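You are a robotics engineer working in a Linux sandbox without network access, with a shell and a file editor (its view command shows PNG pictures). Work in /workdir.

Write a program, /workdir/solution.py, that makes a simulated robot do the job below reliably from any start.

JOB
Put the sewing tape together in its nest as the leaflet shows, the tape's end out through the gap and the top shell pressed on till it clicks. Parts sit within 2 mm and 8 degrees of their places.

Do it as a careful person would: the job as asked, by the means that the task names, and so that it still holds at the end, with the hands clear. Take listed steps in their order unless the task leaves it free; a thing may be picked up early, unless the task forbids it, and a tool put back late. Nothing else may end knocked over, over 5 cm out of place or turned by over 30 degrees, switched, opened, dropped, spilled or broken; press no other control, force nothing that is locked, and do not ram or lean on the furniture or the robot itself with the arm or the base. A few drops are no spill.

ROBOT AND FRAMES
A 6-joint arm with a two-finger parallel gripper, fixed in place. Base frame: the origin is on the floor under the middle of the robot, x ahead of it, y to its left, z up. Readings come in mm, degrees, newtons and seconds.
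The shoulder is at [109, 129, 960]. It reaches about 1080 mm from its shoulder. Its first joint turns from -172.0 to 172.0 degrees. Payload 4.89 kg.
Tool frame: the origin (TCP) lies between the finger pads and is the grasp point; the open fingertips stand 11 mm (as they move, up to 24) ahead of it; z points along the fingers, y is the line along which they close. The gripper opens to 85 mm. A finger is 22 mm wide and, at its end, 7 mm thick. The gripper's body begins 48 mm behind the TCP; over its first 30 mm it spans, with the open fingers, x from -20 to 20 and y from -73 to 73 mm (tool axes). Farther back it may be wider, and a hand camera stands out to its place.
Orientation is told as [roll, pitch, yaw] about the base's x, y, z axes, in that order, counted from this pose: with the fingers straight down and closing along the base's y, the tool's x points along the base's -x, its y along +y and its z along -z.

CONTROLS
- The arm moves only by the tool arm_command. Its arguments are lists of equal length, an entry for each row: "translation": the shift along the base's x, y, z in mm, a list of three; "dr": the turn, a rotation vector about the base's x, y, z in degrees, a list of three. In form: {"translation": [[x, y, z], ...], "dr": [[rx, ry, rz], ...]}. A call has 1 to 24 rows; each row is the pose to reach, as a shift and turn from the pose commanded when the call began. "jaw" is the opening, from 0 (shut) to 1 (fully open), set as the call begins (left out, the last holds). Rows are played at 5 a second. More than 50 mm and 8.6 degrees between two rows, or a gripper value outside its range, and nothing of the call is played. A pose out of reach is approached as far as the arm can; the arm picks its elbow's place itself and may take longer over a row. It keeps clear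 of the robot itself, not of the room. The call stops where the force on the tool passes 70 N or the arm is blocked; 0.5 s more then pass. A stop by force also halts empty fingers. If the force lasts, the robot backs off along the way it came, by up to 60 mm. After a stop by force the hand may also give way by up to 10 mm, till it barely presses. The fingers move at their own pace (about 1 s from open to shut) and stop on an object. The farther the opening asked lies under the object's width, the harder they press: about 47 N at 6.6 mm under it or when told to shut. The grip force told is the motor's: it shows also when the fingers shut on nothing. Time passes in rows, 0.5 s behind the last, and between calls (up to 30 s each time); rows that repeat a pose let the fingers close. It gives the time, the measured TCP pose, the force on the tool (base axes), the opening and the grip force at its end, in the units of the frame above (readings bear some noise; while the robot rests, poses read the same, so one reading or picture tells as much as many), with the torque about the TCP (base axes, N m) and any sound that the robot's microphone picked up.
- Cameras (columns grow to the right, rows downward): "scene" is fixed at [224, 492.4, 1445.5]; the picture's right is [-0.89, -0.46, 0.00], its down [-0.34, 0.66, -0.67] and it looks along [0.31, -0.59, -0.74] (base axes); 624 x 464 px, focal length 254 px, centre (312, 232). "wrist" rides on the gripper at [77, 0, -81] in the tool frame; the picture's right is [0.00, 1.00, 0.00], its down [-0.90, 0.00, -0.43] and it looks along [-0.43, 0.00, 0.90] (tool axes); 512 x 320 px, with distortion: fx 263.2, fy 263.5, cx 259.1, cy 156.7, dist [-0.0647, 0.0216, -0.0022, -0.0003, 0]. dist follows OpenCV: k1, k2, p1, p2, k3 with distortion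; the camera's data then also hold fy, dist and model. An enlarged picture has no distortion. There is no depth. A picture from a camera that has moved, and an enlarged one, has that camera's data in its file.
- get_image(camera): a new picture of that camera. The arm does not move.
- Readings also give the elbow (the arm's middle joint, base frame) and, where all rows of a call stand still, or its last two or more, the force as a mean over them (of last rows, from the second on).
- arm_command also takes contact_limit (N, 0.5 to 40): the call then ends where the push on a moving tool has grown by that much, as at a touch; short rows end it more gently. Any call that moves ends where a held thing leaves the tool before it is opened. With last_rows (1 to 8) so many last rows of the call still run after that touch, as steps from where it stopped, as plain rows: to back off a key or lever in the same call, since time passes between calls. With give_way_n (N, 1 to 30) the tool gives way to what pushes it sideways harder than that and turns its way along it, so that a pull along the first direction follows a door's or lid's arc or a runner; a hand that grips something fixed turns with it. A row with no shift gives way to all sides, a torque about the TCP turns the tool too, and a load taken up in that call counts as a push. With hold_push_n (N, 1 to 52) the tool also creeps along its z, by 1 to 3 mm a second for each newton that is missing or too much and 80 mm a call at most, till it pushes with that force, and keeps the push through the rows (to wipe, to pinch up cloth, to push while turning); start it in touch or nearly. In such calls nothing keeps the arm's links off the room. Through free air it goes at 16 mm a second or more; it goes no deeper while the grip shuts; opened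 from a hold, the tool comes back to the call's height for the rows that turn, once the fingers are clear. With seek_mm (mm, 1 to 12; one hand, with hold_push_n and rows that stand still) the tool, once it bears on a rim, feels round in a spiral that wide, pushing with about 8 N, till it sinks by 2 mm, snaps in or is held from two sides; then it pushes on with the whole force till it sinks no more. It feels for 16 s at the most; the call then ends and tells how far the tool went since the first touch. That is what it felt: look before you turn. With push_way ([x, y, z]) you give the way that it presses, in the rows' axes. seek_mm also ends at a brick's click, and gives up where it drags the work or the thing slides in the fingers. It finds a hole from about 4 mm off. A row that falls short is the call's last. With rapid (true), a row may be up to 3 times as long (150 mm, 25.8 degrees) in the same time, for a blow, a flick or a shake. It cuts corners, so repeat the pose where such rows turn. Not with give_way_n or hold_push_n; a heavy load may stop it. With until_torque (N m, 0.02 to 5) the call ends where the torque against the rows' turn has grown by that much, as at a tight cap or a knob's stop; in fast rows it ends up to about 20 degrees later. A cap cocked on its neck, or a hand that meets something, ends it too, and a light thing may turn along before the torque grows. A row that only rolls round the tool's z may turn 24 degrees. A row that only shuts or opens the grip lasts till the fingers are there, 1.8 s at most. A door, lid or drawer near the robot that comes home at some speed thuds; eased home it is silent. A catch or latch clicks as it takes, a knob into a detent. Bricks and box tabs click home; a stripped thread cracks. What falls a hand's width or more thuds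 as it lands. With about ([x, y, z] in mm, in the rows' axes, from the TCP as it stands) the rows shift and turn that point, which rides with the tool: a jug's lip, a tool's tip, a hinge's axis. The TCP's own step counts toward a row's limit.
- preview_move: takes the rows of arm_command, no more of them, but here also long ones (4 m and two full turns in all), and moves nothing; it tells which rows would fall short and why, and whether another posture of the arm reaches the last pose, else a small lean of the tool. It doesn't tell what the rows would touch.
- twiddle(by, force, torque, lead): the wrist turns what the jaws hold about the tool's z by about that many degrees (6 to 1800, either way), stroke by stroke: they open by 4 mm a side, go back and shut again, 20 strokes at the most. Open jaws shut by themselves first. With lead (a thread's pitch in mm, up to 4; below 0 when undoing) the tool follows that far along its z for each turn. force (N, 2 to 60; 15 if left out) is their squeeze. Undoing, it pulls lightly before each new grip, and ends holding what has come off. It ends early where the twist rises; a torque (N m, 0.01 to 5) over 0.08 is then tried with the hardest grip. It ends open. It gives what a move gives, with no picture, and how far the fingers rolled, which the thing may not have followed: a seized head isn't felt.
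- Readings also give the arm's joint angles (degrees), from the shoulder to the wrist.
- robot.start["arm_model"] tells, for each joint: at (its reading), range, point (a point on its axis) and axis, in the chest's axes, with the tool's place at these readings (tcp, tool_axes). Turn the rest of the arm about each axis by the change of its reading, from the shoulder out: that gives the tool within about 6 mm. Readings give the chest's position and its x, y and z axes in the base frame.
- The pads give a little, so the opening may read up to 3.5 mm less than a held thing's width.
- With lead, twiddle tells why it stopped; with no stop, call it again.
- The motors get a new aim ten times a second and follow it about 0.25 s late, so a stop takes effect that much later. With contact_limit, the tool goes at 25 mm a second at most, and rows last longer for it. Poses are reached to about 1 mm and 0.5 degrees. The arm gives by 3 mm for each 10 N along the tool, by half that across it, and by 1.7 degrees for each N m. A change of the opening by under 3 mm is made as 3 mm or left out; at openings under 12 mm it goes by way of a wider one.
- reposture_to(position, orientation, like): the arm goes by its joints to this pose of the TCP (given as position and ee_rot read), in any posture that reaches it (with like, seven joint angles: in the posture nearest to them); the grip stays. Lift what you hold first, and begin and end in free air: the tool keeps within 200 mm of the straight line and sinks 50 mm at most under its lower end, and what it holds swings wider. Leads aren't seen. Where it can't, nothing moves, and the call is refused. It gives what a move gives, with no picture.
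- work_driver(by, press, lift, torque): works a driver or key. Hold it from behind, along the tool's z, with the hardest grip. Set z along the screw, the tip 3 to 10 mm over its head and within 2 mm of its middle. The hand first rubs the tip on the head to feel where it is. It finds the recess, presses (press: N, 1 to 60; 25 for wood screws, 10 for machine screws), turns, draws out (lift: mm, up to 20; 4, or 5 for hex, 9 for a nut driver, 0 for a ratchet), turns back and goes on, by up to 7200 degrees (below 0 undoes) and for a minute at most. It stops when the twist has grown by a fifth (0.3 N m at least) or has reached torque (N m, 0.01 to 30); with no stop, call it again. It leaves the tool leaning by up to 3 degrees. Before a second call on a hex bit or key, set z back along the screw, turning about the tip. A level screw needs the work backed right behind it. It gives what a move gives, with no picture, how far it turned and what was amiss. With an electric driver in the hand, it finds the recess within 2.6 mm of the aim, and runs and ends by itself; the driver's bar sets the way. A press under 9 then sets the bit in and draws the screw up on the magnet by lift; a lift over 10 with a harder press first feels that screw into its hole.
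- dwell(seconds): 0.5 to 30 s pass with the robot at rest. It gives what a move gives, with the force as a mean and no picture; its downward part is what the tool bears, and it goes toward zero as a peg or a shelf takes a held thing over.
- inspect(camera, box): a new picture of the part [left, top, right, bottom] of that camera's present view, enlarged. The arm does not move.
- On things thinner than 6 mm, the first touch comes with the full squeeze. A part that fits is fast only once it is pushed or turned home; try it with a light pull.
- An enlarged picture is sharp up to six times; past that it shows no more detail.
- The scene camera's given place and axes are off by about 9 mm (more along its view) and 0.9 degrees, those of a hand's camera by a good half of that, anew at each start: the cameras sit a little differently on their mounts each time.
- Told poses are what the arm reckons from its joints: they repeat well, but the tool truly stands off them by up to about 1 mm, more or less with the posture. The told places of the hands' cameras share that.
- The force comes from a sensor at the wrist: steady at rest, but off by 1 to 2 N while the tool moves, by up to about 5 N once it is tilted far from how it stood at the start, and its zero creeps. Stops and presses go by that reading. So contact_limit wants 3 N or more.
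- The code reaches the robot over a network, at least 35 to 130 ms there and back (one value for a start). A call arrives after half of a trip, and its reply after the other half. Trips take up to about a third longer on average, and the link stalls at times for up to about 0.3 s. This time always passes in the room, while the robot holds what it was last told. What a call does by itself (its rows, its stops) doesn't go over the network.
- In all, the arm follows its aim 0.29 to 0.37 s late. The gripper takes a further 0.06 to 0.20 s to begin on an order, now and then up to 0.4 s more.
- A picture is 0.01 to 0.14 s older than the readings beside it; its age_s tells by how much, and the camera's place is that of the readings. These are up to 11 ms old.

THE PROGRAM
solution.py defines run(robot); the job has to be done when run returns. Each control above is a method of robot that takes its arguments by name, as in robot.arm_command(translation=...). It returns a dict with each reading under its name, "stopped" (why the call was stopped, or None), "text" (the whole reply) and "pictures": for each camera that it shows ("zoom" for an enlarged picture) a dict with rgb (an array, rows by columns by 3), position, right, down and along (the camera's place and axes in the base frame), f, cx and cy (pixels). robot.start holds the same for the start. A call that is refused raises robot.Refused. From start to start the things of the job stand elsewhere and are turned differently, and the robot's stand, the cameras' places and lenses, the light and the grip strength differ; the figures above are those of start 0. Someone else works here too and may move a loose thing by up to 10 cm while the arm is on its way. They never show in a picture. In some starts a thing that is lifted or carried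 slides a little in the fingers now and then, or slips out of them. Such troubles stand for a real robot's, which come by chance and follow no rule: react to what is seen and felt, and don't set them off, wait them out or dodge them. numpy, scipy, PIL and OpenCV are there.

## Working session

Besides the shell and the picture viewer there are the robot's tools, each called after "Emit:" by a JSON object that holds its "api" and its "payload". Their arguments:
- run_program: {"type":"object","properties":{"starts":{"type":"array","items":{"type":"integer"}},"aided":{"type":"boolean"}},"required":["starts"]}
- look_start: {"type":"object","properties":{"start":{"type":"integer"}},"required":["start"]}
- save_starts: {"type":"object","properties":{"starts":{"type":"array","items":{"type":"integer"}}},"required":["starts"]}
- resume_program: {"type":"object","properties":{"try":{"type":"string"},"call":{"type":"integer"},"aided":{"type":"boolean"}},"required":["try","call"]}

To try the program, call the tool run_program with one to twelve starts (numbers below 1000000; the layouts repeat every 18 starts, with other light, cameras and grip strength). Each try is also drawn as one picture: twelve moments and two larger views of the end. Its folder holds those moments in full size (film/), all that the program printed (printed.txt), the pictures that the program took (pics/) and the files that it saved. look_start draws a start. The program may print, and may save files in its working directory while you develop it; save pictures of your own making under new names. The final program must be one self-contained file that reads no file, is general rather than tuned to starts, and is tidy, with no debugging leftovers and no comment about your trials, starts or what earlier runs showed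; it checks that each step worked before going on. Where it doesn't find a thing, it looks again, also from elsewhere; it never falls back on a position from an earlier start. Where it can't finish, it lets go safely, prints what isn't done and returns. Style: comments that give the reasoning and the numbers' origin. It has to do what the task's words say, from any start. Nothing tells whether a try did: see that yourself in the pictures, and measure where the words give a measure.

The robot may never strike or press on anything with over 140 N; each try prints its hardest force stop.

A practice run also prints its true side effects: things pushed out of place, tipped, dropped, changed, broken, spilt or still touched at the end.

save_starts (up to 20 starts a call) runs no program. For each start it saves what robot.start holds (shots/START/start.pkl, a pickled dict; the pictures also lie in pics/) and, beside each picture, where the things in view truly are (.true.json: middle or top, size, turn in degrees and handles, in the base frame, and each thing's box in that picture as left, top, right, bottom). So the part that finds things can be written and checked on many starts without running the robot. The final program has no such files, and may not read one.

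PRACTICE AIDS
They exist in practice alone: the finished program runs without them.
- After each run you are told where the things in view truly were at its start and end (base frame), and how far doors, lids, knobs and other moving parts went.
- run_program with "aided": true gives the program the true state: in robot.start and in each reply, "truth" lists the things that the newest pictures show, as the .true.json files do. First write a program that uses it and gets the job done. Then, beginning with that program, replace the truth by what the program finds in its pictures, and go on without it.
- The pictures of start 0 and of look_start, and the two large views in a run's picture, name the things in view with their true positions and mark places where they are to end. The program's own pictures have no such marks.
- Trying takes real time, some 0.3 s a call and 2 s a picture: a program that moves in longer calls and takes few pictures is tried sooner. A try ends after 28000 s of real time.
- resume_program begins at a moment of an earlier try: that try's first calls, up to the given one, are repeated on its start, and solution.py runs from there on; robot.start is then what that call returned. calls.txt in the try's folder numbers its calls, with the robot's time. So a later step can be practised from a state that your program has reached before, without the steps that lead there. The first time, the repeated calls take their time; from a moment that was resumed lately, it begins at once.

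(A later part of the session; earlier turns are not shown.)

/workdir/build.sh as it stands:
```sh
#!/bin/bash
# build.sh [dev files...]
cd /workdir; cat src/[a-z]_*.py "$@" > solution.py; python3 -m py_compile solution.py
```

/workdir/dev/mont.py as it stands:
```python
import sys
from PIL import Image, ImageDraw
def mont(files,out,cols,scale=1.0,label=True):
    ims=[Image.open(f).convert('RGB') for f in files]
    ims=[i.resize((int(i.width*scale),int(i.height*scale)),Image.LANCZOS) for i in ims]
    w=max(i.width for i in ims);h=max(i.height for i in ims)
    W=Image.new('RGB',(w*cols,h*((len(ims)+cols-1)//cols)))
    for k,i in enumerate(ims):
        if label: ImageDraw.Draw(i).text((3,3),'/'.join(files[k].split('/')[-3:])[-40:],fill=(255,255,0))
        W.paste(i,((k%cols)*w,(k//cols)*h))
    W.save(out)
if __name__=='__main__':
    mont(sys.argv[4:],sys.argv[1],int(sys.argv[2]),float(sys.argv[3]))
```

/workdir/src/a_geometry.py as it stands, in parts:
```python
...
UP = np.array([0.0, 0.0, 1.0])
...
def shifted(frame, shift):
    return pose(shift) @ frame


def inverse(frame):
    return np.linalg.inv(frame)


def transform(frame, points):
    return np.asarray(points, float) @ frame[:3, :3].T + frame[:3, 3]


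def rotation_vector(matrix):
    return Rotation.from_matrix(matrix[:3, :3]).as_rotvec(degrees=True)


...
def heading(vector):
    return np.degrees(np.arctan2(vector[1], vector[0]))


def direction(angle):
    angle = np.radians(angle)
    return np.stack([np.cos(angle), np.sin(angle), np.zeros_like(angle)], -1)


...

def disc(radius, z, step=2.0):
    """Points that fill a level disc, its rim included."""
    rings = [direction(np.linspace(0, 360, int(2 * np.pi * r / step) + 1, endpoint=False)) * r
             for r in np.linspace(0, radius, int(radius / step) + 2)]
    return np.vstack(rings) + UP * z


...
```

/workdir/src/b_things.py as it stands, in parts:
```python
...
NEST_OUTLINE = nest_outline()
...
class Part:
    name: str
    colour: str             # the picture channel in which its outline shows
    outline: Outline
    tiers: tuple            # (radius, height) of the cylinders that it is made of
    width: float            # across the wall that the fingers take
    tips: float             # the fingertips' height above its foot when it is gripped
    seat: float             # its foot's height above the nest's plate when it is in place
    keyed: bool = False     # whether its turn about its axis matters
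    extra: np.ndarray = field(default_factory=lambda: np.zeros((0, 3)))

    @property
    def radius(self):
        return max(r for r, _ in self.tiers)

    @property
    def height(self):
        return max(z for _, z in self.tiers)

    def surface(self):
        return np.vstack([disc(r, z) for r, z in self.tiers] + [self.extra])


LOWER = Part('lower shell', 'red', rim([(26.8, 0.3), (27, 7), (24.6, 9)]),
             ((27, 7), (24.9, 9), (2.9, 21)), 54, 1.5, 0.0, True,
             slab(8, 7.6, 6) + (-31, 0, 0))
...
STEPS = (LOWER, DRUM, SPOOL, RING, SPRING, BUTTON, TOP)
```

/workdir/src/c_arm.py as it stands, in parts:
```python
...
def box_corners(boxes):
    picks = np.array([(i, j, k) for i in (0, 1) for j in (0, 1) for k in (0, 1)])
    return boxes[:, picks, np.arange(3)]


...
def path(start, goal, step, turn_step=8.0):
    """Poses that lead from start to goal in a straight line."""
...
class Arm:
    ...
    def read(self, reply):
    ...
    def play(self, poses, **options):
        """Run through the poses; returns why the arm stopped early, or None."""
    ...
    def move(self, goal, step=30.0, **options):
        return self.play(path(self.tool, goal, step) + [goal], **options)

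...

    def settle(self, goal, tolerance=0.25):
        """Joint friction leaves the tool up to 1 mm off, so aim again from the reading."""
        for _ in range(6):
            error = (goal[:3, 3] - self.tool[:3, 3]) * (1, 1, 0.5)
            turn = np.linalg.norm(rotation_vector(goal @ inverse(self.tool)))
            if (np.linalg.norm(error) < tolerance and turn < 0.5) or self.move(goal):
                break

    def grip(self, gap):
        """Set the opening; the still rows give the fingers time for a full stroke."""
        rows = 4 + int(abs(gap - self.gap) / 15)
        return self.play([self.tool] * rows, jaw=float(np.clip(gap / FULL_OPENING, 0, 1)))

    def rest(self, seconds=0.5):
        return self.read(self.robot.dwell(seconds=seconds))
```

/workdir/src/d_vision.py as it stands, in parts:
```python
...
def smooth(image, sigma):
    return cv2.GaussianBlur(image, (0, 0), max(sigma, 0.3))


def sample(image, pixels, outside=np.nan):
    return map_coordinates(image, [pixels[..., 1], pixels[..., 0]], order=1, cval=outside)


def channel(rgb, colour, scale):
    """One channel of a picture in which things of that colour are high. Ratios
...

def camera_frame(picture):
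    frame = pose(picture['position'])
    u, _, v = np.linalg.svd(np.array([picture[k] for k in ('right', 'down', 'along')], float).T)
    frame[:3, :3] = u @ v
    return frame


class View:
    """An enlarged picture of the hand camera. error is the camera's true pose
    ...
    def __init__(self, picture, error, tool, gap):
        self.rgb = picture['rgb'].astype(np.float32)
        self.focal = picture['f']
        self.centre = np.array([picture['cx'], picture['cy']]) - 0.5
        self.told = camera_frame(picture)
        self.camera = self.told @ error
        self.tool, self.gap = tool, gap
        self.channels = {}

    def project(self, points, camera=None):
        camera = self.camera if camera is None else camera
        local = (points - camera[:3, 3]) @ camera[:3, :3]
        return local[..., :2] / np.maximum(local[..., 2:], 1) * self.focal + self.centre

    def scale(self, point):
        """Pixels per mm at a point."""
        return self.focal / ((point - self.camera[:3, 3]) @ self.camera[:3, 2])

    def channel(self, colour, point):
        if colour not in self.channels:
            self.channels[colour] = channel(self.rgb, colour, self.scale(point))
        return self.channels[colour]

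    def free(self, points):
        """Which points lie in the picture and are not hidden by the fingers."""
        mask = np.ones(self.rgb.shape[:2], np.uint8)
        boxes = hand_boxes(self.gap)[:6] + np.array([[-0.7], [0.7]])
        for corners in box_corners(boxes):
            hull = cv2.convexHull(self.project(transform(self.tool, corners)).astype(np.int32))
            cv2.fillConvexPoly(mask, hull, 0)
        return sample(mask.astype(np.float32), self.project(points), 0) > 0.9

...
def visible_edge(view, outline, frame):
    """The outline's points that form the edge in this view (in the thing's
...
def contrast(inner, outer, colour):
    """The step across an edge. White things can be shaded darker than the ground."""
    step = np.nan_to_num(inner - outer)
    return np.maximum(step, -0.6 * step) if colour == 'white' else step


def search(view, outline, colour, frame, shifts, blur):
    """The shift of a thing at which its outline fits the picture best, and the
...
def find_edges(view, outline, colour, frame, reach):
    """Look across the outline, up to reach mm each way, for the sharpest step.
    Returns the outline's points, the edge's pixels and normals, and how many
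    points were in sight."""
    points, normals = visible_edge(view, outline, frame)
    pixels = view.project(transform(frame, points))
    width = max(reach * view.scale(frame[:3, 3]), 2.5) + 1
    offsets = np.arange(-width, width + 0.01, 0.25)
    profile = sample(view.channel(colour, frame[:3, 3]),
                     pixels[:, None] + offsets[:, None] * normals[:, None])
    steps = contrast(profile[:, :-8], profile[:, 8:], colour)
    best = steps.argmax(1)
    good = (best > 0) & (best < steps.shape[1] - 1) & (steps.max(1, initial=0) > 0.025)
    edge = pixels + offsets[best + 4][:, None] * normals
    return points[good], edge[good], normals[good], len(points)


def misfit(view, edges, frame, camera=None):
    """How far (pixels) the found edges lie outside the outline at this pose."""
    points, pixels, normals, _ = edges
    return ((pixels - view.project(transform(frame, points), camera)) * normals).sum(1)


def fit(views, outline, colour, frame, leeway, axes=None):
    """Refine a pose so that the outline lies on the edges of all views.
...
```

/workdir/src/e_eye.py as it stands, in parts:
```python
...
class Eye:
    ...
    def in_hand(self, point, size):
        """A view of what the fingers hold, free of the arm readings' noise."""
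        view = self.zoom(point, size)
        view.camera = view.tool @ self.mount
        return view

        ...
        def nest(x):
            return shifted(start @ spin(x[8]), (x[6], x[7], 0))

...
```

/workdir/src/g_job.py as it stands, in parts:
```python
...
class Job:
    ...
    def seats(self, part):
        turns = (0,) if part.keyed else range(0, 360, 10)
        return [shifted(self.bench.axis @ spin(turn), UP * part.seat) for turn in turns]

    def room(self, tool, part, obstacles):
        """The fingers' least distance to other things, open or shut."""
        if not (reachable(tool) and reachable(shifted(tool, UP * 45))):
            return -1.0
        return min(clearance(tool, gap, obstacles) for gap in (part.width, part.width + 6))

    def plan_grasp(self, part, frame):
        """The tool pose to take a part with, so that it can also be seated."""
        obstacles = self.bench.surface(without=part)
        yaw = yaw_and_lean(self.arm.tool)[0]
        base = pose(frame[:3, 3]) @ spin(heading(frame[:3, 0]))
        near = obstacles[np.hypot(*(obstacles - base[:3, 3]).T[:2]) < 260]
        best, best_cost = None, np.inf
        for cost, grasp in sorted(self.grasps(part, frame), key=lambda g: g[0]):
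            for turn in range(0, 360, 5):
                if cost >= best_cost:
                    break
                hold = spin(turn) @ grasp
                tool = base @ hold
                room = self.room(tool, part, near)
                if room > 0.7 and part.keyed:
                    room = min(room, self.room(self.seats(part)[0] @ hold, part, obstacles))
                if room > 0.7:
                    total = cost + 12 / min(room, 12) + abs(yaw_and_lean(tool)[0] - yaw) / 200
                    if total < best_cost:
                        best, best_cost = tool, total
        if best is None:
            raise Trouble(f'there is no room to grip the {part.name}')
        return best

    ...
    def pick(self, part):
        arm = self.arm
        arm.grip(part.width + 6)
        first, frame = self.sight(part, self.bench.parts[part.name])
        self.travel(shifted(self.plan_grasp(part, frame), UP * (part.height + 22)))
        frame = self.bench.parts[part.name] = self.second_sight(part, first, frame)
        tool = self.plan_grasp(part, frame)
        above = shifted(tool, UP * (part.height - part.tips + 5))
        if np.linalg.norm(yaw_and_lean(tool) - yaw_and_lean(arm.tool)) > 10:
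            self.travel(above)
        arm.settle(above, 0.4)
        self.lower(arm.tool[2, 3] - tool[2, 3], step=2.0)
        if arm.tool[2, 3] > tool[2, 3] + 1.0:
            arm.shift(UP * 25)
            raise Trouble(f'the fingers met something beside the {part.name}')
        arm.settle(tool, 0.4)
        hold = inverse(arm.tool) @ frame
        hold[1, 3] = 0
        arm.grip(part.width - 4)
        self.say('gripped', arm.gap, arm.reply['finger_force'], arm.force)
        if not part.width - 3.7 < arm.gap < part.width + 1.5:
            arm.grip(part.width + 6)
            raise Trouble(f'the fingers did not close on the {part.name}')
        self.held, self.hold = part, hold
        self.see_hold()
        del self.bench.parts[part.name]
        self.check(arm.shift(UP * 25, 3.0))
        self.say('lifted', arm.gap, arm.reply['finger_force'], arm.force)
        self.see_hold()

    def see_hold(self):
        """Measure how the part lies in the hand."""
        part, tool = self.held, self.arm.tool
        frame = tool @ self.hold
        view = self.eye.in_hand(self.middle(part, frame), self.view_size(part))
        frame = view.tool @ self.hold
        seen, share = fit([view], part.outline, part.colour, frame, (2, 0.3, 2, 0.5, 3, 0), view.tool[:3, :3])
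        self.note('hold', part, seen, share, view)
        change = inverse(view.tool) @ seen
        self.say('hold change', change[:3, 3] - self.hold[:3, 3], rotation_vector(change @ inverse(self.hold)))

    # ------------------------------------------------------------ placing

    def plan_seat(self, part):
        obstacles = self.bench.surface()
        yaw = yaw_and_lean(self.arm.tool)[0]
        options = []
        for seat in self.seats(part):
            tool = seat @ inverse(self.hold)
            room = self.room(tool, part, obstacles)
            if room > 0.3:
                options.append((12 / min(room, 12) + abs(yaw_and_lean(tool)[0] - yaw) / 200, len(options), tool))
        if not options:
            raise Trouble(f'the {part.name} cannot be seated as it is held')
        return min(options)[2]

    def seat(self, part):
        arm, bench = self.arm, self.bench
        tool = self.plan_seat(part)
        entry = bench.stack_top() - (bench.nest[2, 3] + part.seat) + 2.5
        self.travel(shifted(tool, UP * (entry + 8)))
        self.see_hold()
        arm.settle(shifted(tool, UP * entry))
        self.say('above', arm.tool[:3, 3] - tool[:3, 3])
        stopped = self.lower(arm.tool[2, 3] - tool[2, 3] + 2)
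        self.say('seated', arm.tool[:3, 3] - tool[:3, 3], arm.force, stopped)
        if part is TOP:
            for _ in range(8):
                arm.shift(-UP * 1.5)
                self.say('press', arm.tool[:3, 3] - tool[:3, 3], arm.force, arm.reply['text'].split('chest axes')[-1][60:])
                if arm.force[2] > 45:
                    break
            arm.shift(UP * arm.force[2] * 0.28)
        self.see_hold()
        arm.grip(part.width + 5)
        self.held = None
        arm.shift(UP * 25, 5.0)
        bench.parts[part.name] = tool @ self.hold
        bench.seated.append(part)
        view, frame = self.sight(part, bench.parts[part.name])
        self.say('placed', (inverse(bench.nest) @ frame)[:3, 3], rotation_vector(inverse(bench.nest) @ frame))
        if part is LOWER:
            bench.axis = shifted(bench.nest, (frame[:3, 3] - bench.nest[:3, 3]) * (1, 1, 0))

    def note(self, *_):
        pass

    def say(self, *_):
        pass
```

View /tmp/m.png

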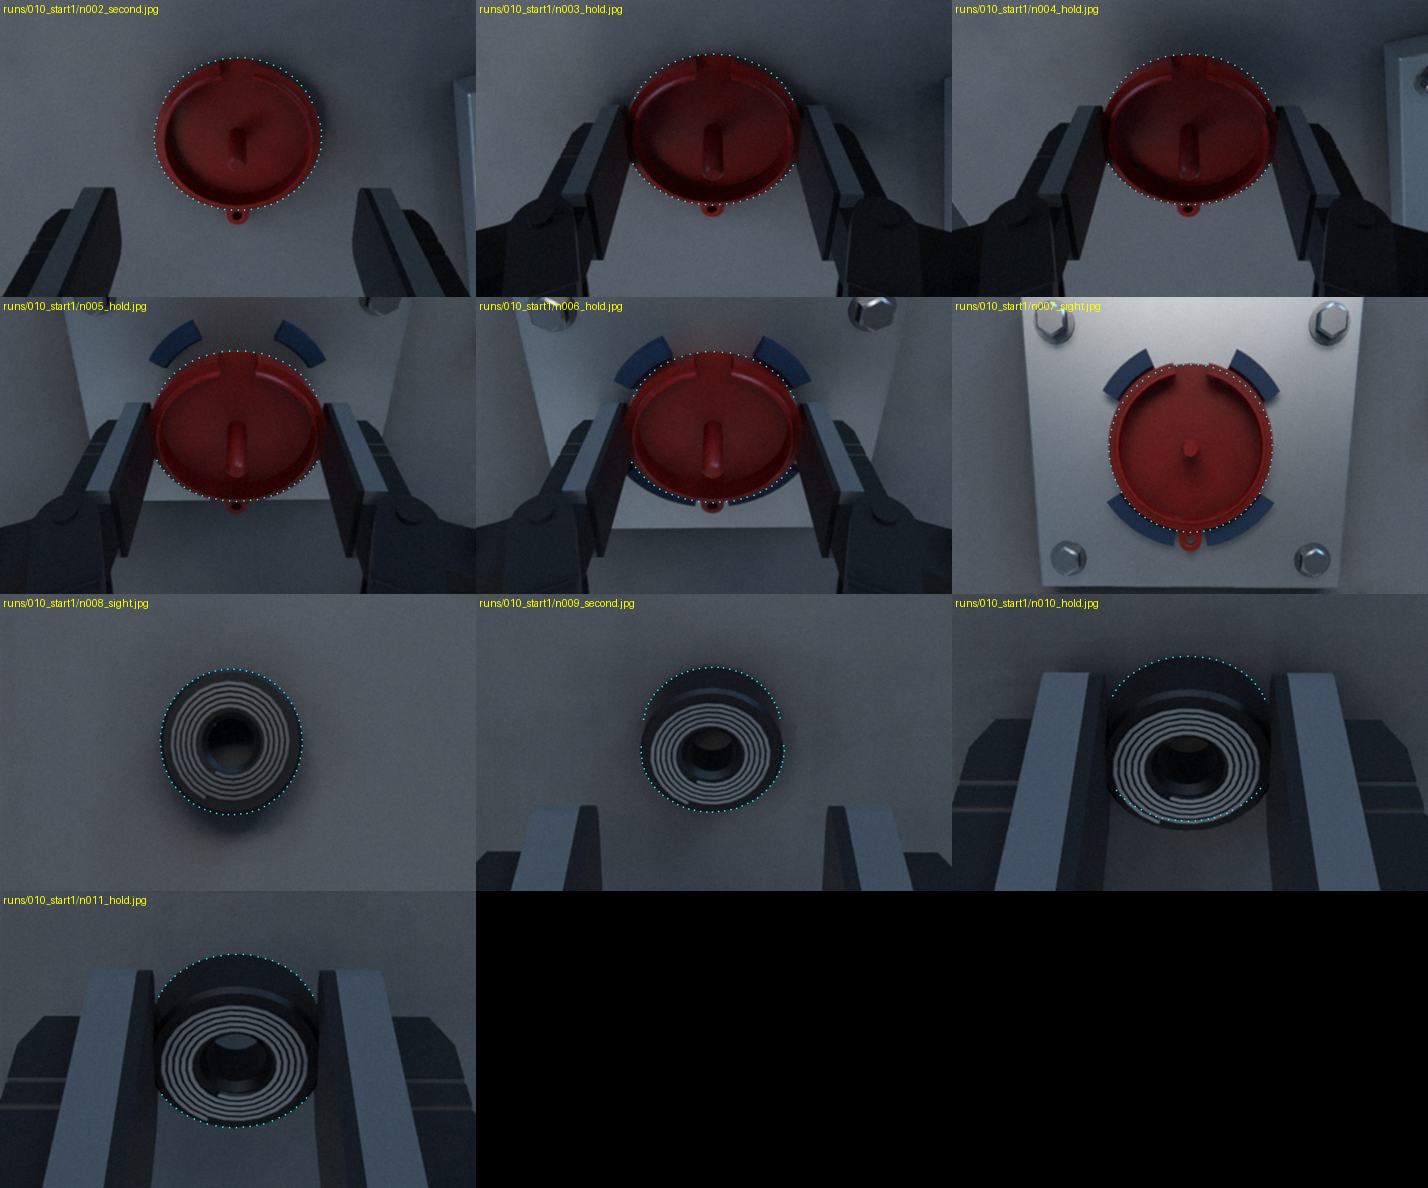

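```bash
cd /workdir && cat > dev/load.py <<'E'
import pickle,glob,sys,numpy as np,cv2
src=''.join(open(f).read() for f in sorted(glob.glob('/workdir/src/[a-z]_*.py')))
exec(compile(src,'src','exec'),globals())
np.set_printoptions(precision=2,suppress=True,linewidth=200)
PARTS={p.name:p for p in STEPS}
def load(f):
    d=pickle.load(open(f,'rb')); v=View.__new__(View); v.__dict__.update(d['view']); v.rgb=v.rgb.astype('f4'); v.channels={}
    if not hasattr(v,'hidden'): v.hidden=[]
    return v,d
def overlay(v,outline,frame,img=None,k=2,gain=1.0):
    im=(v.rgb*gain if img is None else np.repeat(((img-np.percentile(img,1))/(np.percentile(img,99)-np.percentile(img,1))*255)[...,None],3,2)).clip(0,255).astype('u1')
    im=cv2.resize(im,None,fx=k,fy=k,interpolation=cv2.INTER_CUBIC)
    if outline is not None:
        pts,_=visible_edge(v,outline,frame)
        for u in v.project(transform(frame,pts)): cv2.circle(im,tuple(np.round(u*k+(k-1)/2).astype(int)),1,(0,255,255),-1)
    return im
def save(name,im): cv2.imwrite(name,im[...,::-1])
E
python3 - <<'E'
import sys; sys.path.insert(0,'/workdir/dev')
from load import *
v,d=load('/workdir/runs/010_start1/n007_sight.pkl')
F=d['frame']; N=d['nest']
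a=overlay(v,LOWER.outline,N,k=3,gain=1.5)[150:850,350:1100]; b=overlay(v,LOWER.outline,N,v.channel('red',F[:3,3]),k=3)[150:850,350:1100]
save('/tmp/m.png',np.hstack([a,b]))
print(fit([v],NEST_OUTLINE,'dark',N,(2,2,.2,.1,.1,1)),N)
E
```

```text
(array([[ -0.  ,   1.  ,   0.01, 710.38],
       [ -1.  ,  -0.  ,   0.  , 169.67],
       [  0.  ,  -0.01,   1.  , 742.2 ],
       [  0.  ,   0.  ,   0.  ,   1.  ]]), 0.5375) [[ -0.     1.     0.01 710.45]
 [ -1.    -0.     0.   169.45]
 [  0.    -0.01   1.   742.4 ]
 [  0.     0.     0.     1.  ]]
```

View /tmp/m.png

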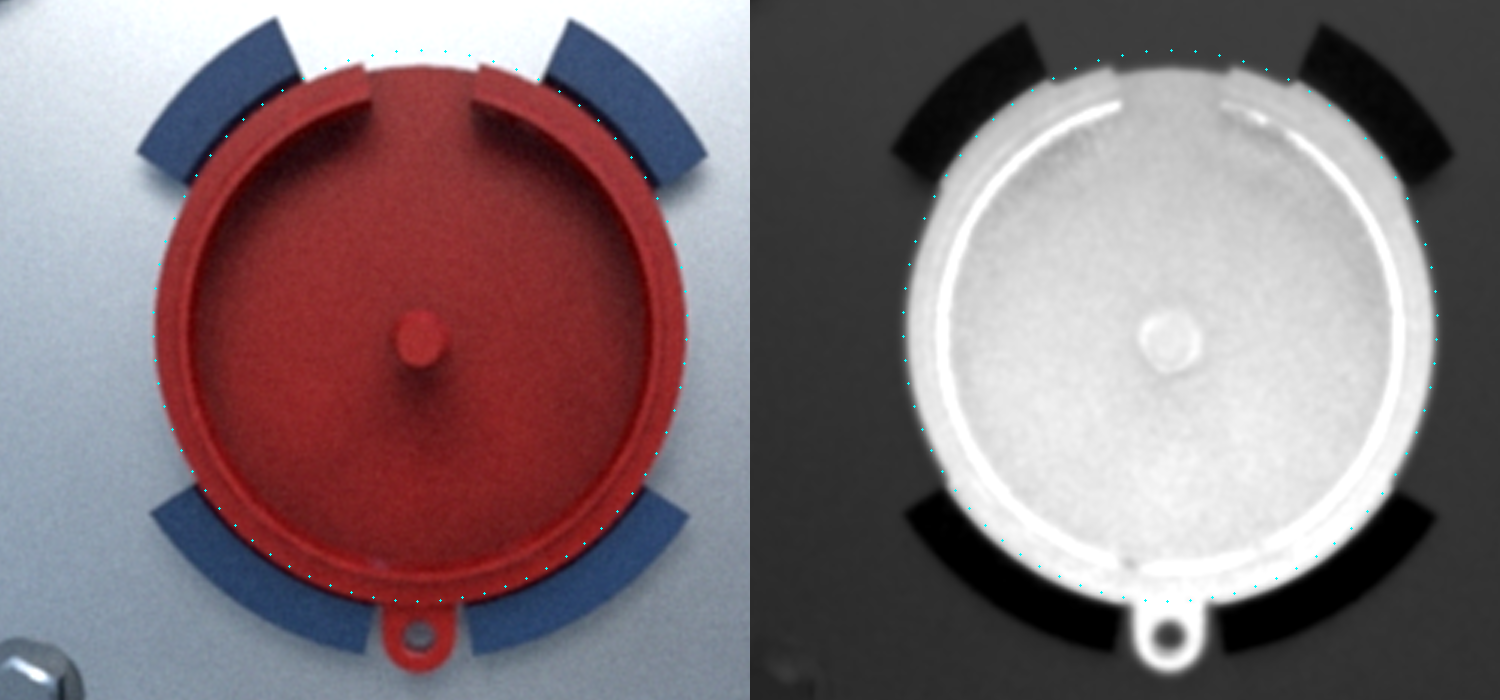

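```bash
cd /workdir && cat > /tmp/t.py <<'E'
import sys; sys.path.insert(0,'/workdir/dev')
import load as L
from load import *
def ch(mode):
    def f(rgb,colour,scale):
        if mode=='ratio': return channel(rgb,colour,scale)
        im=smooth(rgb,0.9)
        if mode=='lin2': im=smooth((rgb/255)**2.2,0.9)*255
        r,g,b=np.moveaxis(im,-1,0)
        d=r-(g+b)/2
        return d/np.percentile(d,97)
    return f
for fn in ['n007_sight','n001_sight','n002_second','n004_hold','n005_hold','n006_hold']:
  for mode in ('ratio','lin','lin2'):
    v,d=load(f'/workdir/runs/010_start1/{fn}.pkl')
    F=d['frame'].copy()
    if fn=='n007_sight': F=shifted(d['nest'],(0,.6,0))
    v.channels['red']=ch(mode)(v.rgb,'red',1)
    G,s=fit([v],LOWER.outline,'red',F,(2,2,.2,.2,.2,0))
    e=find_edges(v,LOWER.outline,'red',G,0.7); m=misfit(v,e,G)/v.scale(G[:3,3])
    print(fn,mode,G[:3,3],'%.2f'%s,'med %.2f mad %.2f'%(np.median(m),np.median(abs(m-np.median(m)))),np.round(m[::4],1))
E
python3 /tmp/t.py
```

```text
n007_sight ratio [710.35 170.37 742.37] 0.40 med -0.08 mad 0.16 [-0.7  0.  -0.2 -0.5 -0.4  0.1 -0.1 -0.1  0.   0.1 -0.5 -0.4 -0.2  0.1]
n007_sight lin [710.38 170.08 742.39] 0.68 med 0.00 mad 0.16 [ 0.   0.6  0.4 -0.1 -0.1 -0.2  0.2  0.1 -0.2  0.   0.1 -0.2 -0.1 -0.2  0.2  0.4  0. ]
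n007_sight lin2 [710.44 169.82 742.43] 0.92 med 0.00 mad 0.08 [-0.7 -0.1 -0.1  0.2  0.1  0.2  0.   0.   0.1  0.   0.   0.1  0.2  0.2  0.2 -0.1  0. ]
n001_sight ratio [656.57  48.26 729.68] 0.83 med 0.00 mad 0.08 [ 0.   0.  -0.1  0.  -0.1  0.2  0.  -0.2  0.6 -0.2 -0.1 -0.1  0.   0.2  0.2 -0.1 -0.1]
n001_sight lin [656.57  48.23 729.75] 0.92 med 0.08 mad 0.08 [ 0.1  0.   0.1  0.1  0.2  0.2  0.1  0.  -0.1  0.1  0.1  0.   0.   0.1  0.2  0.2  0.1]
n001_sight lin2 [656.56  48.2  729.77] 0.93 med 0.08 mad 0.08 [-0.6  0.1  0.2  0.2  0.2  0.1  0.1  0.1  0.1  0.2  0.1  0.1  0.2  0.   0.1  0.2  0.2  0.2]
n002_second ratio [656.63  48.11 730.42] 0.79 med -0.16 mad 0.08 [-0.2 -0.2 -0.5 -0.1 -0.3 -0.2 -0.2 -0.1  0.  -0.1 -0.1 -0.2 -0.4 -0.2 -0.4 -0.2]
n002_second lin [656.57  48.12 730.56] 0.81 med 0.00 mad 0.08 [ 0.   0.1 -0.6  0.2  0.1 -0.1 -0.1 -0.1  0.   0.1  0.  -0.1 -0.1  0.  -0.1 -0.1 -0.2]
n002_second lin2 [656.54  48.11 730.62] 0.86 med 0.00 mad 0.08 [ 0.   0.1  0.2  0.2  0.   0.   0.   0.   0.   0.   0.1  0.1  0.1  0.  -0.1 -0.7  0.1]
n004_hold ratio [656.82  47.97 754.03] 0.84 med 0.00 mad 0.07 [ 0.   0.   0.1 -0.4  0.   0.   0.1  0.   0.1 -0.1  0.2  0.   0. ]
n004_hold lin [656.8   48.02 754.17] 0.95 med 0.07 mad 0.07 [0.  0.  0.1 0.1 0.  0.  0.2 0.1 0.2 0.1 0.1 0.1 0.  0.1]
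n004_hold lin2 [656.74  48.02 754.32] 0.95 med 0.22 mad 0.07 [0.2 0.2 0.1 0.3 0.1 0.1 0.3 0.3 0.1 0.2 0.1 0.2 0.2 0.1]
n005_hold ratio [710.6  169.72 755.66] 0.73 med 0.00 mad 0.07 [-0.1 -0.1  0.  -0.1  0.   0.   0.4  0.4  0.  -0.1  0.   0.  -0.3]
n005_hold lin [710.65 169.69 755.82] 0.88 med 0.07 mad 0.07 [ 0.1  0.1  0.1 -0.6  0.   0.1  0.   0.3  0.4  0.1  0.1 -0.5  0.1  0.1]
n005_hold lin2 [710.68 169.73 755.97] 0.96 med 0.22 mad 0.07 [0.3 0.3 0.3 0.1 0.1 0.3 0.1 0.1 0.3 0.3 0.3 0.1 0.1 0.1]
n006_hold ratio [710.09 169.79 743.48] 0.60 med 0.00 mad 0.07 [-0.1  0.1 -0.6  0.   0.1  0.   0.1  0.1 -0.1  0.6  0. ]
n006_hold lin [710.   169.61 743.47] 0.69 med 0.00 mad 0.07 [ 0.   0.   0.1  0.   0.1 -0.1  0.1  0.1 -0.1  0.7  0.3 -0.2]
n006_hold lin2 [710.07 169.58 743.37] 0.62 med -0.07 mad 0.07 [-0.1  0.2 -0.1 -0.1 -0.1  0.   0.1  0.1 -0.1 -0.4 -0.5  0. ]
```

```bash
cd /workdir && python3 - <<'E'
s=open('src/d_vision.py').read()
s=s.replace('''def camera_frame(picture):''','''def linear_channel(rgb, colour):
    """The same in linear light, where the lens's blur does not shift an edge."""
    red, green, blue = np.moveaxis(smooth((rgb / 255) ** 2.2, 0.9), -1, 0)
    return {'red': red - (green + blue) / 2, 'green': green - (red + blue) / 2,
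            'white': red + green, 'dark': -red - green}[colour]


def camera_frame(picture):''')
s=s.replace('''    def channel(self, colour, point):
        if colour not in self.channels:
            self.channels[colour] = channel(self.rgb, colour, self.scale(point))
        return self.channels[colour]
''','''    def channel(self, colour, point, linear=False):
        linear = linear and colour != 'wire'
        if (colour, linear) not in self.channels:
            self.channels[colour, linear] = (linear_channel(self.rgb, colour) if linear
                                             else channel(self.rgb, colour, self.scale(point)))
        return self.channels[colour, linear]
''')
s=s.replace('''    profile = sample(view.channel(colour, frame[:3, 3]),
                     pixels[:, None] + offsets[:, None] * normals[:, None])
    steps = contrast(profile[:, :-8], profile[:, 8:], colour)
    best = steps.argmax(1)
    good = (best > 0) & (best < steps.shape[1] - 1) & (steps.max(1, initial=0) > 0.025)
''','''    lines = pixels[:, None] + offsets[:, None] * normals[:, None]
    profiles = [sample(view.channel(colour, frame[:3, 3], linear), lines) for linear in (False, reach < 1)]
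    strength, steps = (contrast(p[:, :-8], p[:, 8:], colour) for p in profiles)
    best = steps.argmax(1)
    good = (best > 0) & (best < steps.shape[1] - 1) & (strength[np.arange(len(best)), best] > 0.025)
''')
s=s.replace('''        self.tool, self.gap = tool, gap
        self.channels = {}''','''        self.tool, self.gap = tool, gap
        self.hidden = []        # point sets of other things that stand in front
        self.channels = {}''')
s=s.replace('''        for corners in box_corners(boxes):
            hull = cv2.convexHull(self.project(transform(self.tool, corners)).astype(np.int32))
            cv2.fillConvexPoly(mask, hull, 0)
''','''        for corners in list(transform(self.tool, box_corners(boxes))) + self.hidden:
            cv2.fillConvexPoly(mask, cv2.convexHull(self.project(corners).astype(np.int32)), 0)
''')
open('src/d_vision.py','w').write(s)

s=open('src/a_geometry.py').read()
s=s.replace('''def disc(radius, z, step=2.0):
    """Points that fill a level disc, its rim included."""
    rings = [direction(np.linspace(0, 360, int(2 * np.pi * r / step) + 1, endpoint=False)) * r
             for r in np.linspace(0, radius, int(radius / step) + 2)]''','''def disc(radius, z, hole=0.0, step=2.0):
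    """Points that fill a level disc or ring, its rims included."""
    rings = [direction(np.linspace(0, 360, int(2 * np.pi * r / step) + 1, endpoint=False)) * r
             for r in np.linspace(hole, radius, int((radius - hole) / step) + 2)]''')
open('src/a_geometry.py','w').write(s)
s=open('src/b_things.py').read()
s=s.replace("tiers: tuple            # (radius, height) of the cylinders that it is made of","tiers: tuple            # (radius, height, bore) of the tubes that it is made of")
s=s.replace("max(r for r, _ in self.tiers)","max(tier[0] for tier in self.tiers)").replace("max(z for _, z in self.tiers)","max(tier[1] for tier in self.tiers)")
s=s.replace("np.vstack([disc(r, z) for r, z in self.tiers] + [self.extra])","np.vstack([disc(*tier) for tier in self.tiers] + [self.extra])\n\n    def hull(self, margin=0.0):\n        return np.vstack([disc(r + margin, z, r) for r, top, *_ in self.tiers for z in (0, top + margin)]\n                         + [self.extra])")
s=s.replace("((27, 7), (24.9, 9), (2.9, 21))","((27, 7, 24.9), (24.9, 9, 23.3), (23.3, 2), (2.9, 21))")
open('src/b_things.py','w').write(s)

s=open('src/c_arm.py').read()
a=s.index('    def settle('); b=s.index('    def grip(')
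s=s[:a]+'''    def settle(self, goal, tolerance=0.25):
        """Come down on the goal precisely. Joint friction leaves the tool up to 1 mm
        off and swallows small steps, but it repeats: so come in the same way again,
        from above and from the side, aiming off by the last error."""
        run_up = 2.5 * direction(heading(goal[:3, 3]) + 90) + 4 * UP
        self.move(goal)
        for _ in range(5):
            error = (goal[:3, 3] - self.tool[:3, 3]) * (1, 1, 0.5)
            print('      settle', error, rotation_vector(goal @ inverse(self.tool)))
            if np.linalg.norm(error) < tolerance:
                break
            if self.play([shifted(goal, run_up * share) for share in (1, 1, 0.5, 0, 0)]):
                break

'''+s[b:]
open('src/c_arm.py','w').write(s)

s=open('src/g_job.py').read()
s=s.replace("(part.width, part.width + 6))","(part.width, part.width + slack))").replace("def room(self, tool, part, obstacles):","def room(self, tool, part, obstacles, slack=6):")
s=s.replace("room = self.room(tool, part, obstacles)\n            if room > 0.3:","room = self.room(tool, part, obstacles, 3.5)\n            if room > 0.3:")
s=s.replace("self.room(self.seats(part)[0] @ hold, part, obstacles))","self.room(self.seats(part)[0] @ hold, part, obstacles, 3.5))")
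s=s.replace("arm.grip(part.width + 5)\n        self.held = None","arm.grip(part.width + 3.5)\n        self.held = None")
s=s.replace('''        seen, share = fit([view], part.outline, part.colour, frame, (2, 0.3, 2, 0.5, 3, 0), view.tool[:3, :3])
''','''        seen, _ = search(view, part.outline, part.colour, frame, np.arange(-4, 4.1, 0.25)[:, None] * view.tool[:3, 0], 0.3)
        seen, share = fit([view], part.outline, part.colour, seen, (2, 0.3, 0.2, 0.3, 0.5, 0), view.tool[:3, :3])
''')
s=s.replace('''rotation_vector(change @ inverse(self.hold)))
''','''rotation_vector(change @ inverse(self.hold)))
        if update and share > 0.5:
            self.hold = change
''').replace("def see_hold(self):","def see_hold(self, update=False):")
s=s.replace('''        self.held, self.hold = part, hold
        self.see_hold()
''','''        self.held, self.hold = part, hold
''').replace('''arm.reply['finger_force'], arm.force)
        self.see_hold()
''','''arm.reply['finger_force'], arm.force)
        self.see_hold(True)
''')
s=s.replace('''        self.see_hold()
        arm.settle(shifted(tool, UP * entry))
''','''        self.see_hold()
        view = self.eye.in_hand(bench.nest[:3, 3], 100)
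        view.hidden.append(transform(view.tool @ self.hold, part.hull(1.0)))
        seen, share = fit([view], NEST_OUTLINE, 'dark', bench.nest, (1, 1, 0.05, 0.02, 0.02, 0.1))
        self.say('nest from here', seen[:3, 3] - bench.nest[:3, 3], share)
        if part is not LOWER:
            seen, share = fit([view], LOWER.outline, 'red', bench.axis, (1, 1, 0.05, 0.02, 0.02, 0))
            self.note('axis', LOWER, seen, share, view)
            self.say('axis from here', seen[:3, 3] - bench.axis[:3, 3], share)
        arm.settle(shifted(tool, UP * entry))
''')
s=s.replace('''        self.say('seated', arm.tool[:3, 3] - tool[:3, 3], arm.force, stopped)
''','''        self.say('seated', arm.tool[:3, 3] - tool[:3, 3], arm.force, bool(stopped))
        for _ in range(4):
            if arm.force[2] > 5:
                break
            arm.play([shifted(arm.tool, -UP * 1.0)] * 4)
            self.say('push', arm.tool[:3, 3] - tool[:3, 3], arm.force)
''')
open('src/g_job.py','w').write(s)
E
./build.sh dev/hook.py dev/run_aided.py
```

```text
(no output)
```

Emit:
{"api": "run_program", "payload": {"starts": [1], "aided": true}}

```text
start 1: the program crashed; ended at 268 s after 182 calls; force stops 0; side effects: none; picture: runs/011_start1/film.png
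truly, at the start (base frame, mm): lower tape shell middle [660.0, 48.0, 740.0], turned -105.0 degrees; spring drum middle [610.0, 148.0, 734.0], turned 63.0 degrees; tape spool middle [525.0, 178.0, 737.0], turned -96.0 degrees; brake ring middle [897.0, 128.0, 751.0], turned 34.0 degrees; button spring middle [642.0, 230.0, 733.0], turned -96.0 degrees; rewind button middle [515.0, 108.0, 735.0], turned 54.0 degrees; top tape shell middle [611.0, 285.0, 738.0], turned -80.0 degrees; small parts board middle [892.0, 90.0, 741.0], turned 34.0 degrees; sewing tape leaflet middle [767.0, 439.0, 863.0], turned 1.0 degrees
truly, at the end (base frame, mm): 
nge [-0.21 -0.03  0.14] [-0.05  0.19 -0.  ]
[155]   nest from here [-0.2   0.08  0.  ] 0.55
[155] #25 axis lower shell foot [710.65 169.82 742.1 ] yaw -90.1 slant 0.4 share 0.44 ('| true', [710.0, 174.0, 752.0], [742.0, 763.0], 0.0, 0)
[155]   axis from here [0.09 0.32 0.  ] 0.44
      settle [-0.03  0.01 -0.05] [-0.37  0.16 -0.19]
[156]   above [ 0.03 -0.01 10.9 ]
[157]   seated [ 0.43 -0.11  0.5 ] [ 0.1 -0.1  0.9] True
[158]   push [ 0.43 -0.11  0.5 ] [-0.2 -0.2  3.1]
[159]   push [ 0.43 -0.11  0.5 ] [-0.5  0.3  5.2]
[161] #26 hold brake ring foot [711.03 169.7  755.32] yaw -49.9 slant 0.4 share 0.77 ('| true', [710.0, 170.0, 757.0], [755.0, 759.0], 40.0, 0)
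[161]   hold change [-0.18 -0.04 -0.02] [ 0.03 -0.02 -0.  ]
[166] #27 sight brake ring foot [710.54 170.01 756.27] yaw -50.1 slant 0.3 share 0.99 ('| true', [710.0, 170.0, 757.0], [755.0, 759.0], 40.0, 0)
[166]   placed [-0.41 -0.01 14.18] [ 0.12  0.16 40.  ]
[170] #28 sight button spring foot [642.56 229.81 734.31] yaw 174.0 slant 0.0 share 0.86 ('| true', [642.0, 230.0, 733.0], [730.0, 737.0], -96.0, 0)
[173] #29 second button spring foot [642.76 229.92 729.92] yaw 174.0 slant 0.7 share 0.56 ('| true', [642.0, 230.0, 733.0], [730.0, 737.0], -96.0, 0)
      settle [-0.14 -0.18 -0.08] [-0.18 -0.24  0.3 ]
      settle [-0.34  0.32  0.12] [ 0.3  -0.09 -0.2 ]
      settle [-0.14 -0.08 -0.13] [-0.16  0.12  0.1 ]
[178]   gripped 8.2 28.0 [-0.1 -0.4  0.1]
[179]   lifted 8.2 28.1 [ 0.  -0.1 -0.6]
[181] #30 hold button spring foot [641.9  230.87 754.74] yaw 174.0 slant 0.7 share 0.69 ('| true', [642.0, 231.0, 758.0], [754.0, 761.0], -96.0, 0)
[181]   hold change [-0.94 -0.03 -0.02] [-0.   -0.01 -0.  ]
Traceback (most recent call last):
  File "solution.py", line 1003, in run
    job.pick(p); job.seat(p)
                 ~~~~~~~~^^^
  File "solution.py", line 910, in seat
    self.travel(shifted(tool, UP * (entry + 8)))
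    ~~~~~~~~~~~^^^^^^^^^^^^^^^^^^^^^^^^^^^^^^^^^
  File "solution.py", line 702, in travel
    self.check(self.arm.play(poses))
    ~~~~~~~~~~^^^^^^^^^^^^^^^^^^^^^^
  File "solution.py", line 706, in check
    raise Trouble(f'the arm stopped: {stopped}')
<run_path>.Trouble: the arm stopped: stopped in row 6: the held thing left the tool; the commanded pose is now the measured one
```

```bash
cd /workdir; cut -c1-200 runs/011_start1/printed.txt | sed "s/('| true',/T/" | head -150
```

```text
[712. 168. 742.] 0.6006527
nest [710.46 169.57 742.1 ] -90.09464318344519 err [ 0.69 -0.96  2.5 ] [ 0.21 -0.09 -0.07]
[35] #1 sight lower shell foot [656.57  48.18 730.37] yaw 165.0 slant 0.0 share 0.90 T [660.0, 48.0, 740.0], [730.0, 751.0], -105.0, 0)
[38] #2 second lower shell foot [656.56  48.26 730.28] yaw 165.4 slant 0.7 share 0.79 T [660.0, 48.0, 740.0], [730.0, 751.0], -105.0, 0)
      settle [-0.04 -0.34 -0.26] [ 0.14 -0.24  0.04]
      settle [-0.94  0.06  0.09] [-0.29  0.08  0.04]
      settle [ 0.56 -0.04  0.19] [0.24 0.14 0.04]
      settle [ 0.36  0.16 -0.16] [-0.29  0.07 -0.46]
      settle [-0.64  0.26  0.04] [ 0.14 -0.24  0.34]
      settle [-0.64 -0.34 -0.31] [ 0.08  0.29 -0.06]
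      settle [0.26 0.16 0.19] [ 0.08  0.29 -0.06]
[48]   gripped 54.1 19.4 [0.3 0.  0.3]
[49]   lifted 54.1 19.2 [-0.6  0.1 -0.7]
[51] #3 hold lower shell foot [656.2   48.29 755.38] yaw 165.4 slant 0.8 share 0.95 T [660.0, 48.0, 765.0], [755.0, 776.0], -105.0, 0)
[51]   hold change [ 0.04 -0.17  0.  ] [0.54 0.04 0.  ]
[54] #4 hold lower shell foot [710.4  168.82 756.48] yaw -90.4 slant 0.7 share 0.94 T [710.0, 173.0, 767.0], [756.0, 777.0], -1.0, 0)
[54]   hold change [ 0.01  0.03 -0.  ] [ 0.27  0.29 -0.  ]
[56]   nest from here [-0.02 -0.16 -0.  ] 0.87
      settle [-0.01 -0.05 -0.04] [ 0.24  0.17 -0.23]
[57]   above [0.01 0.05 6.48]
[58]   seated [0.31 0.35 0.18] [ 0.5 -0.3  0.7] True
[59]   push [0.41 0.25 0.08] [ 0.  -0.3  3.3]
[60]   push [0.41 0.25 0.08] [-0.6 -0.6  5.2]
[62] #5 hold lower shell foot [710.92 169.68 742.08] yaw -89.9 slant 0.7 share 0.64 T [710.0, 174.0, 753.0], [742.0, 763.0], 0.0, 0)
[62]   hold change [ 0.06 -0.06  0.1 ] [-0.05  0.21  0.  ]
[67] #6 sight lower shell foot [710.56 169.5  742.22] yaw -90.1 slant 0.4 share 0.89 T [710.0, 174.0, 752.0], [742.0, 763.0], 0.0, 0)
[67]   placed [0.07 0.1  0.12] [ 0.  -0.   0.1]
[71] #7 sight spring drum foot [610.67 147.71 730.92] yaw -27.0 slant 0.0 share 1.00 T [610.0, 148.0, 734.0], [730.0, 738.0], 63.0, 0)
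[74] #8 second spring drum foot [611.03 147.68 730.7 ] yaw -27.0 slant 2.8 share 0.88 T [610.0, 148.0, 734.0], [730.0, 738.0], 63.0, 0)
      settle [ 0.03  0.08 -0.12] [-0.2   0.01  0.18]
      settle [ 0.23 -0.02 -0.22] [-0.2   0.01  0.18]
[78]   gripped 19.5 19.1 [-0.4  0.2  0.6]
[79]   lifted 19.5 18.9 [ 0.1 -0.4 -0.3]
[81] #9 hold spring drum foot [611.6  147.14 755.  ] yaw -27.0 slant 2.9 share 1.00 T [611.0, 148.0, 758.0], [754.0, 762.0], 63.0, 0)
[81]   hold change [ 0.29 -0.23  0.  ] [-0.13 -0.04 -0.  ]
[84] #10 hold spring drum foot [710.68 170.25 773.52] yaw -60.0 slant 0.5 share 0.96 T [710.0, 171.0, 777.0], [772.0, 781.0], 30.0, 3)
[84]   hold change [-0.02  0.03  0.  ] [-0.12 -0.07 -0.  ]
[86]   nest from here [ 0.15 -0.07 -0.01] 0.65
[86] #11 axis lower shell foot [710.9  169.68 742.1 ] yaw -90.1 slant 0.4 share 0.60 T [710.0, 174.0, 752.0], [742.0, 763.0], 0.0, 0)
[86]   axis from here [ 0.34  0.18 -0.  ] 0.6
      settle [-0.02  0.49 -0.21] [-0.29 -0.08 -0.1 ]
      settle [-0.02 -0.11 -0.06] [ 0.26  0.02 -0.11]
[88]   above [ 0.02  0.11 21.63]
[89]   seated [0.22 0.01 0.83] [0.2 0.  0.9] True
[90]   push [0.12 0.01 0.83] [-0.3 -0.1  3.2]
[91]   push [0.22 0.01 0.83] [-1.3 -0.1  5.2]
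[93] #12 hold spring drum foot [710.73 169.4  744.95] yaw -60.0 slant 0.4 share 0.63 T [711.0, 170.0, 748.0], [744.0, 752.0], 31.0, 3)
[93]   hold change [ 0.07  0.11 -0.03] [-0.04  0.02  0.  ]
[98] #13 sight spring drum foot [711.04 169.7  744.99] yaw -60.1 slant 0.4 share 0.88 T [711.0, 170.0, 748.0], [744.0, 752.0], 31.0, 0)
[98]   placed [-0.12  0.56  2.9 ] [-0.  0. 30.]
[102] #14 sight spool foot [532.83 177.15 730.06] yaw 174.0 slant 0.1 share 0.99 T [525.0, 178.0, 737.0], [730.0, 744.0], -96.0, 0)
[105] #15 second spool foot [532.83 177.22 729.88] yaw 173.4 slant 0.4 share 0.94 T [525.0, 178.0, 737.0], [730.0, 744.0], -96.0, 0)
      settle [ 0.63 -0.28 -0.05] [-0.06 -0.08  0.27]
      settle [-0.37  0.62  0.25] [-0.06 -0.08 -0.23]
      settle [-0.17  0.12 -0.15] [-0.06 -0.08 -0.23]
      settle [0.13 0.02 0.  ] [-0.06 -0.08  0.27]
[111]   gripped 44.9 18.7 [ 0.1 -0.1  0.8]
[112]   lifted 44.9 18.8 [-0.5  0.  -1. ]
[114] #16 hold spool foot [533.16 176.99 754.63] yaw 173.4 slant 0.7 share 0.84 T [525.0, 178.0, 762.0], [755.0, 769.0], -96.0, 0)
[114]   hold change [ 0.01 -0.1  -0.04] [-0.06 -0.59 -0.  ]
[117] #17 hold spool foot [710.46 169.65 773.73] yaw -90.1 slant 0.7 share 0.82 T [710.0, 162.0, 781.0], [773.0, 788.0], 1.0, 1)
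[117]   hold change [0.   0.08 0.  ] [ 0.03 -0.08  0.  ]
[119]   nest from here [0.16 0.14 0.  ] 0.62
[119] #18 axis lower shell foot [710.93 169.85 742.1 ] yaw -90.1 slant 0.4 share 0.64 T [710.0, 174.0, 752.0], [742.0, 763.0], 0.0, 0)
[119]   axis from here [0.37 0.35 0.  ] 0.64
      settle [-0.07 -0.02 -0.41] [-0.07  0.23  0.04]
      settle [ 0.03 -0.52  0.29] [-0.01 -0.26  0.04]
      settle [-0.07  0.58  0.09] [-0.07  0.23  0.04]
      settle [ 0.33 -0.42 -0.31] [-0.01 -0.26  0.04]
      settle [0.33 0.48 0.29] [-0.12  0.15  0.04]
[125]   above [ 0.17  0.02 21.93]
[126]   seated [ 0.77 -0.08  0.03] [ 0.5 -0.2  0. ] True
[127]   push [0.77 0.02 0.03] [ 0.3 -0.2  2.7]
[128]   push [ 0.57 -0.08  0.03] [ 1.4 -0.1  4.6]
[129]   push [ 0.67 -0.08  0.03] [-1.3 -0.6  7.6]
[131] #19 hold spool foot [711.34 169.29 744.19] yaw -90.0 slant 0.4 share 0.49 T [711.0, 162.0, 751.0], [744.0, 758.0], 1.0, 0)
[131]   hold change [ 0.12  0.19 -0.06] [ 0.05 -0.19  0.  ]
[136] #20 sight spool foot [710.97 169.4  745.91] yaw -90.1 slant 0.6 share 0.99 T [711.0, 162.0, 751.0], [744.0, 758.0], 1.0, 0)
[136]   placed [0.18 0.49 3.81] [ 0.18 -0.49  0.74]
[140] #21 sight brake ring foot [897.72 127.29 750.3 ] yaw -56.0 slant 0.1 share 0.97 T [897.0, 128.0, 751.0], [749.0, 753.0], 34.0, 0)
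[143] #22 second brake ring foot [897.7  127.23 749.81] yaw -56.0 slant 1.1 share 0.68 T [897.0, 128.0, 751.0], [749.0, 753.0], 34.0, 0)
      settle [ 0.1  -0.17  0.2 ] [ 0.15 -0.33 -0.  ]
      settle [0.1  0.03 0.25] [ 0.02  0.22 -0.  ]
[147]   gripped 35.3 19.3 [0.3 0.1 0.1]
[148]   lifted 35.3 19.0 [ 0.4  0.2 -0.7]
[150] #23 hold brake ring foot [898.11 126.96 774.5 ] yaw -56.0 slant 0.4 share 0.75 T [897.0, 127.0, 776.0], [774.0, 778.0], 34.0, 0)
[150]   hold change [0.4  0.04 0.22] [0.02 0.86 0.  ]
[153] #24 hold brake ring foot [710.12 169.71 773.66] yaw -49.9 slant 0.7 share 0.85 T [710.0, 170.0, 775.0], [773.0, 778.0], 40.0, 1)
[153]   hold change [-0.21 -0.03  0.14] [-0.05  0.19 -0.  ]
[155]   nest from here [-0.2   0.08  0.  ] 0.55
[155] #25 axis lower shell foot [710.65 169.82 742.1 ] yaw -90.1 slant 0.4 share 0.44 T [710.0, 174.0, 752.0], [742.0, 763.0], 0.0, 0)
[155]   axis from here [0.09 0.32 0.  ] 0.44
      settle [-0.03  0.01 -0.05] [-0.37  0.16 -0.19]
[156]   above [ 0.03 -0.01 10.9 ]
[157]   seated [ 0.43 -0.11  0.5 ] [ 0.1 -0.1  0.9] True
[158]   push [ 0.43 -0.11  0.5 ] [-0.2 -0.2  3.1]
[159]   push [ 0.43 -0.11  0.5 ] [-0.5  0.3  5.2]
[161] #26 hold brake ring foot [711.03 169.7  755.32] yaw -49.9 slant 0.4 share 0.77 T [710.0, 170.0, 757.0], [755.0, 759.0], 40.0, 0)
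[161]   hold change [-0.18 -0.04 -0.02] [ 0.03 -0.02 -0.  ]
[166] #27 sight brake ring foot [710.54 170.01 756.27] yaw -50.1 slant 0.3 share 0.99 T [710.0, 170.0, 757.0], [755.0, 759.0], 40.0, 0)
[166]   placed [-0.41 -0.01 14.18] [ 0.12  0.16 40.  ]
[170] #28 sight button spring foot [642.56 229.81 734.31] yaw 174.0 slant 0.0 share 0.86 T [642.0, 230.0, 733.0], [730.0, 737.0], -96.0, 0)
[173] #29 second button spring foot [642.76 229.92 729.92] yaw 174.0 slant 0.7 share 0.56 T [642.0, 230.0, 733.0], [730.0, 737.0], -96.0, 0)
      settle [-0.14 -0.18 -0.08] [-0.18 -0.24  0.3 ]
      settle [-0.34  0.32  0.12] [ 0.3  -0.09 -0.2 ]
      settle [-0.14 -0.08 -0.13] [-0.16  0.12  0.1 ]
[178]   gripped 8.2 28.0 [-0.1 -0.4  0.1]
[179]   lifted 8.2 28.1 [ 0.  -0.1 -0.6]
[181] #30 hold button spring foot [641.9  230.87 754.74] yaw 174.0 slant 0.7 share 0.69 T [642.0, 231.0, 758.0], [754.0, 761.0], -96.0, 0)
[181]   hold change [-0.94 -0.03 -0.02] [-0.   -0.01 -0.  ]
Traceback (most recent call last):
  File "solution.py", line 1003, in run
    job.pick(p); job.seat(p)
                 ~~~~~~~~^^^
  File "solution.py", line 910, in seat
    self.travel(shifted(tool, UP * (entry + 8)))
    ~~~~~~~~~~~^^^^^^^^^^^^^^^^^^^^^^^^^^^^^^^^^
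  File "solution.py", line 702, in travel
    self.check(self.arm.play(poses))
    ~~~~~~~~~~^^^^^^^^^^^^^^^^^^^^^^
  File "solution.py", line 706, in check
    raise Trouble(f'the arm stopped: {stopped}')
<run_path>.Trouble: the arm stopped: stopped in row 6: the held thing left the tool; the commanded pose is now the measured one
```

```bash
cd /workdir; python3 dev/mont.py /tmp/m.png 4 0.5 runs/011_start1/n01[0-9]*.jpg runs/011_start1/n02[34567]*.jpg runs/011_start1/n02[89]*.jpg runs/011_start1/n03*.jpg; tail -8 runs/011_start1/calls.txt
```

```text
175 256.6 s arm_command
176 257.8 s arm_command
177 259.6 s arm_command
178 261.5 s arm_command
179 264.3 s arm_command
180 265.4 s dwell
181 265.4 s inspect
182 267.5 s arm_command
```

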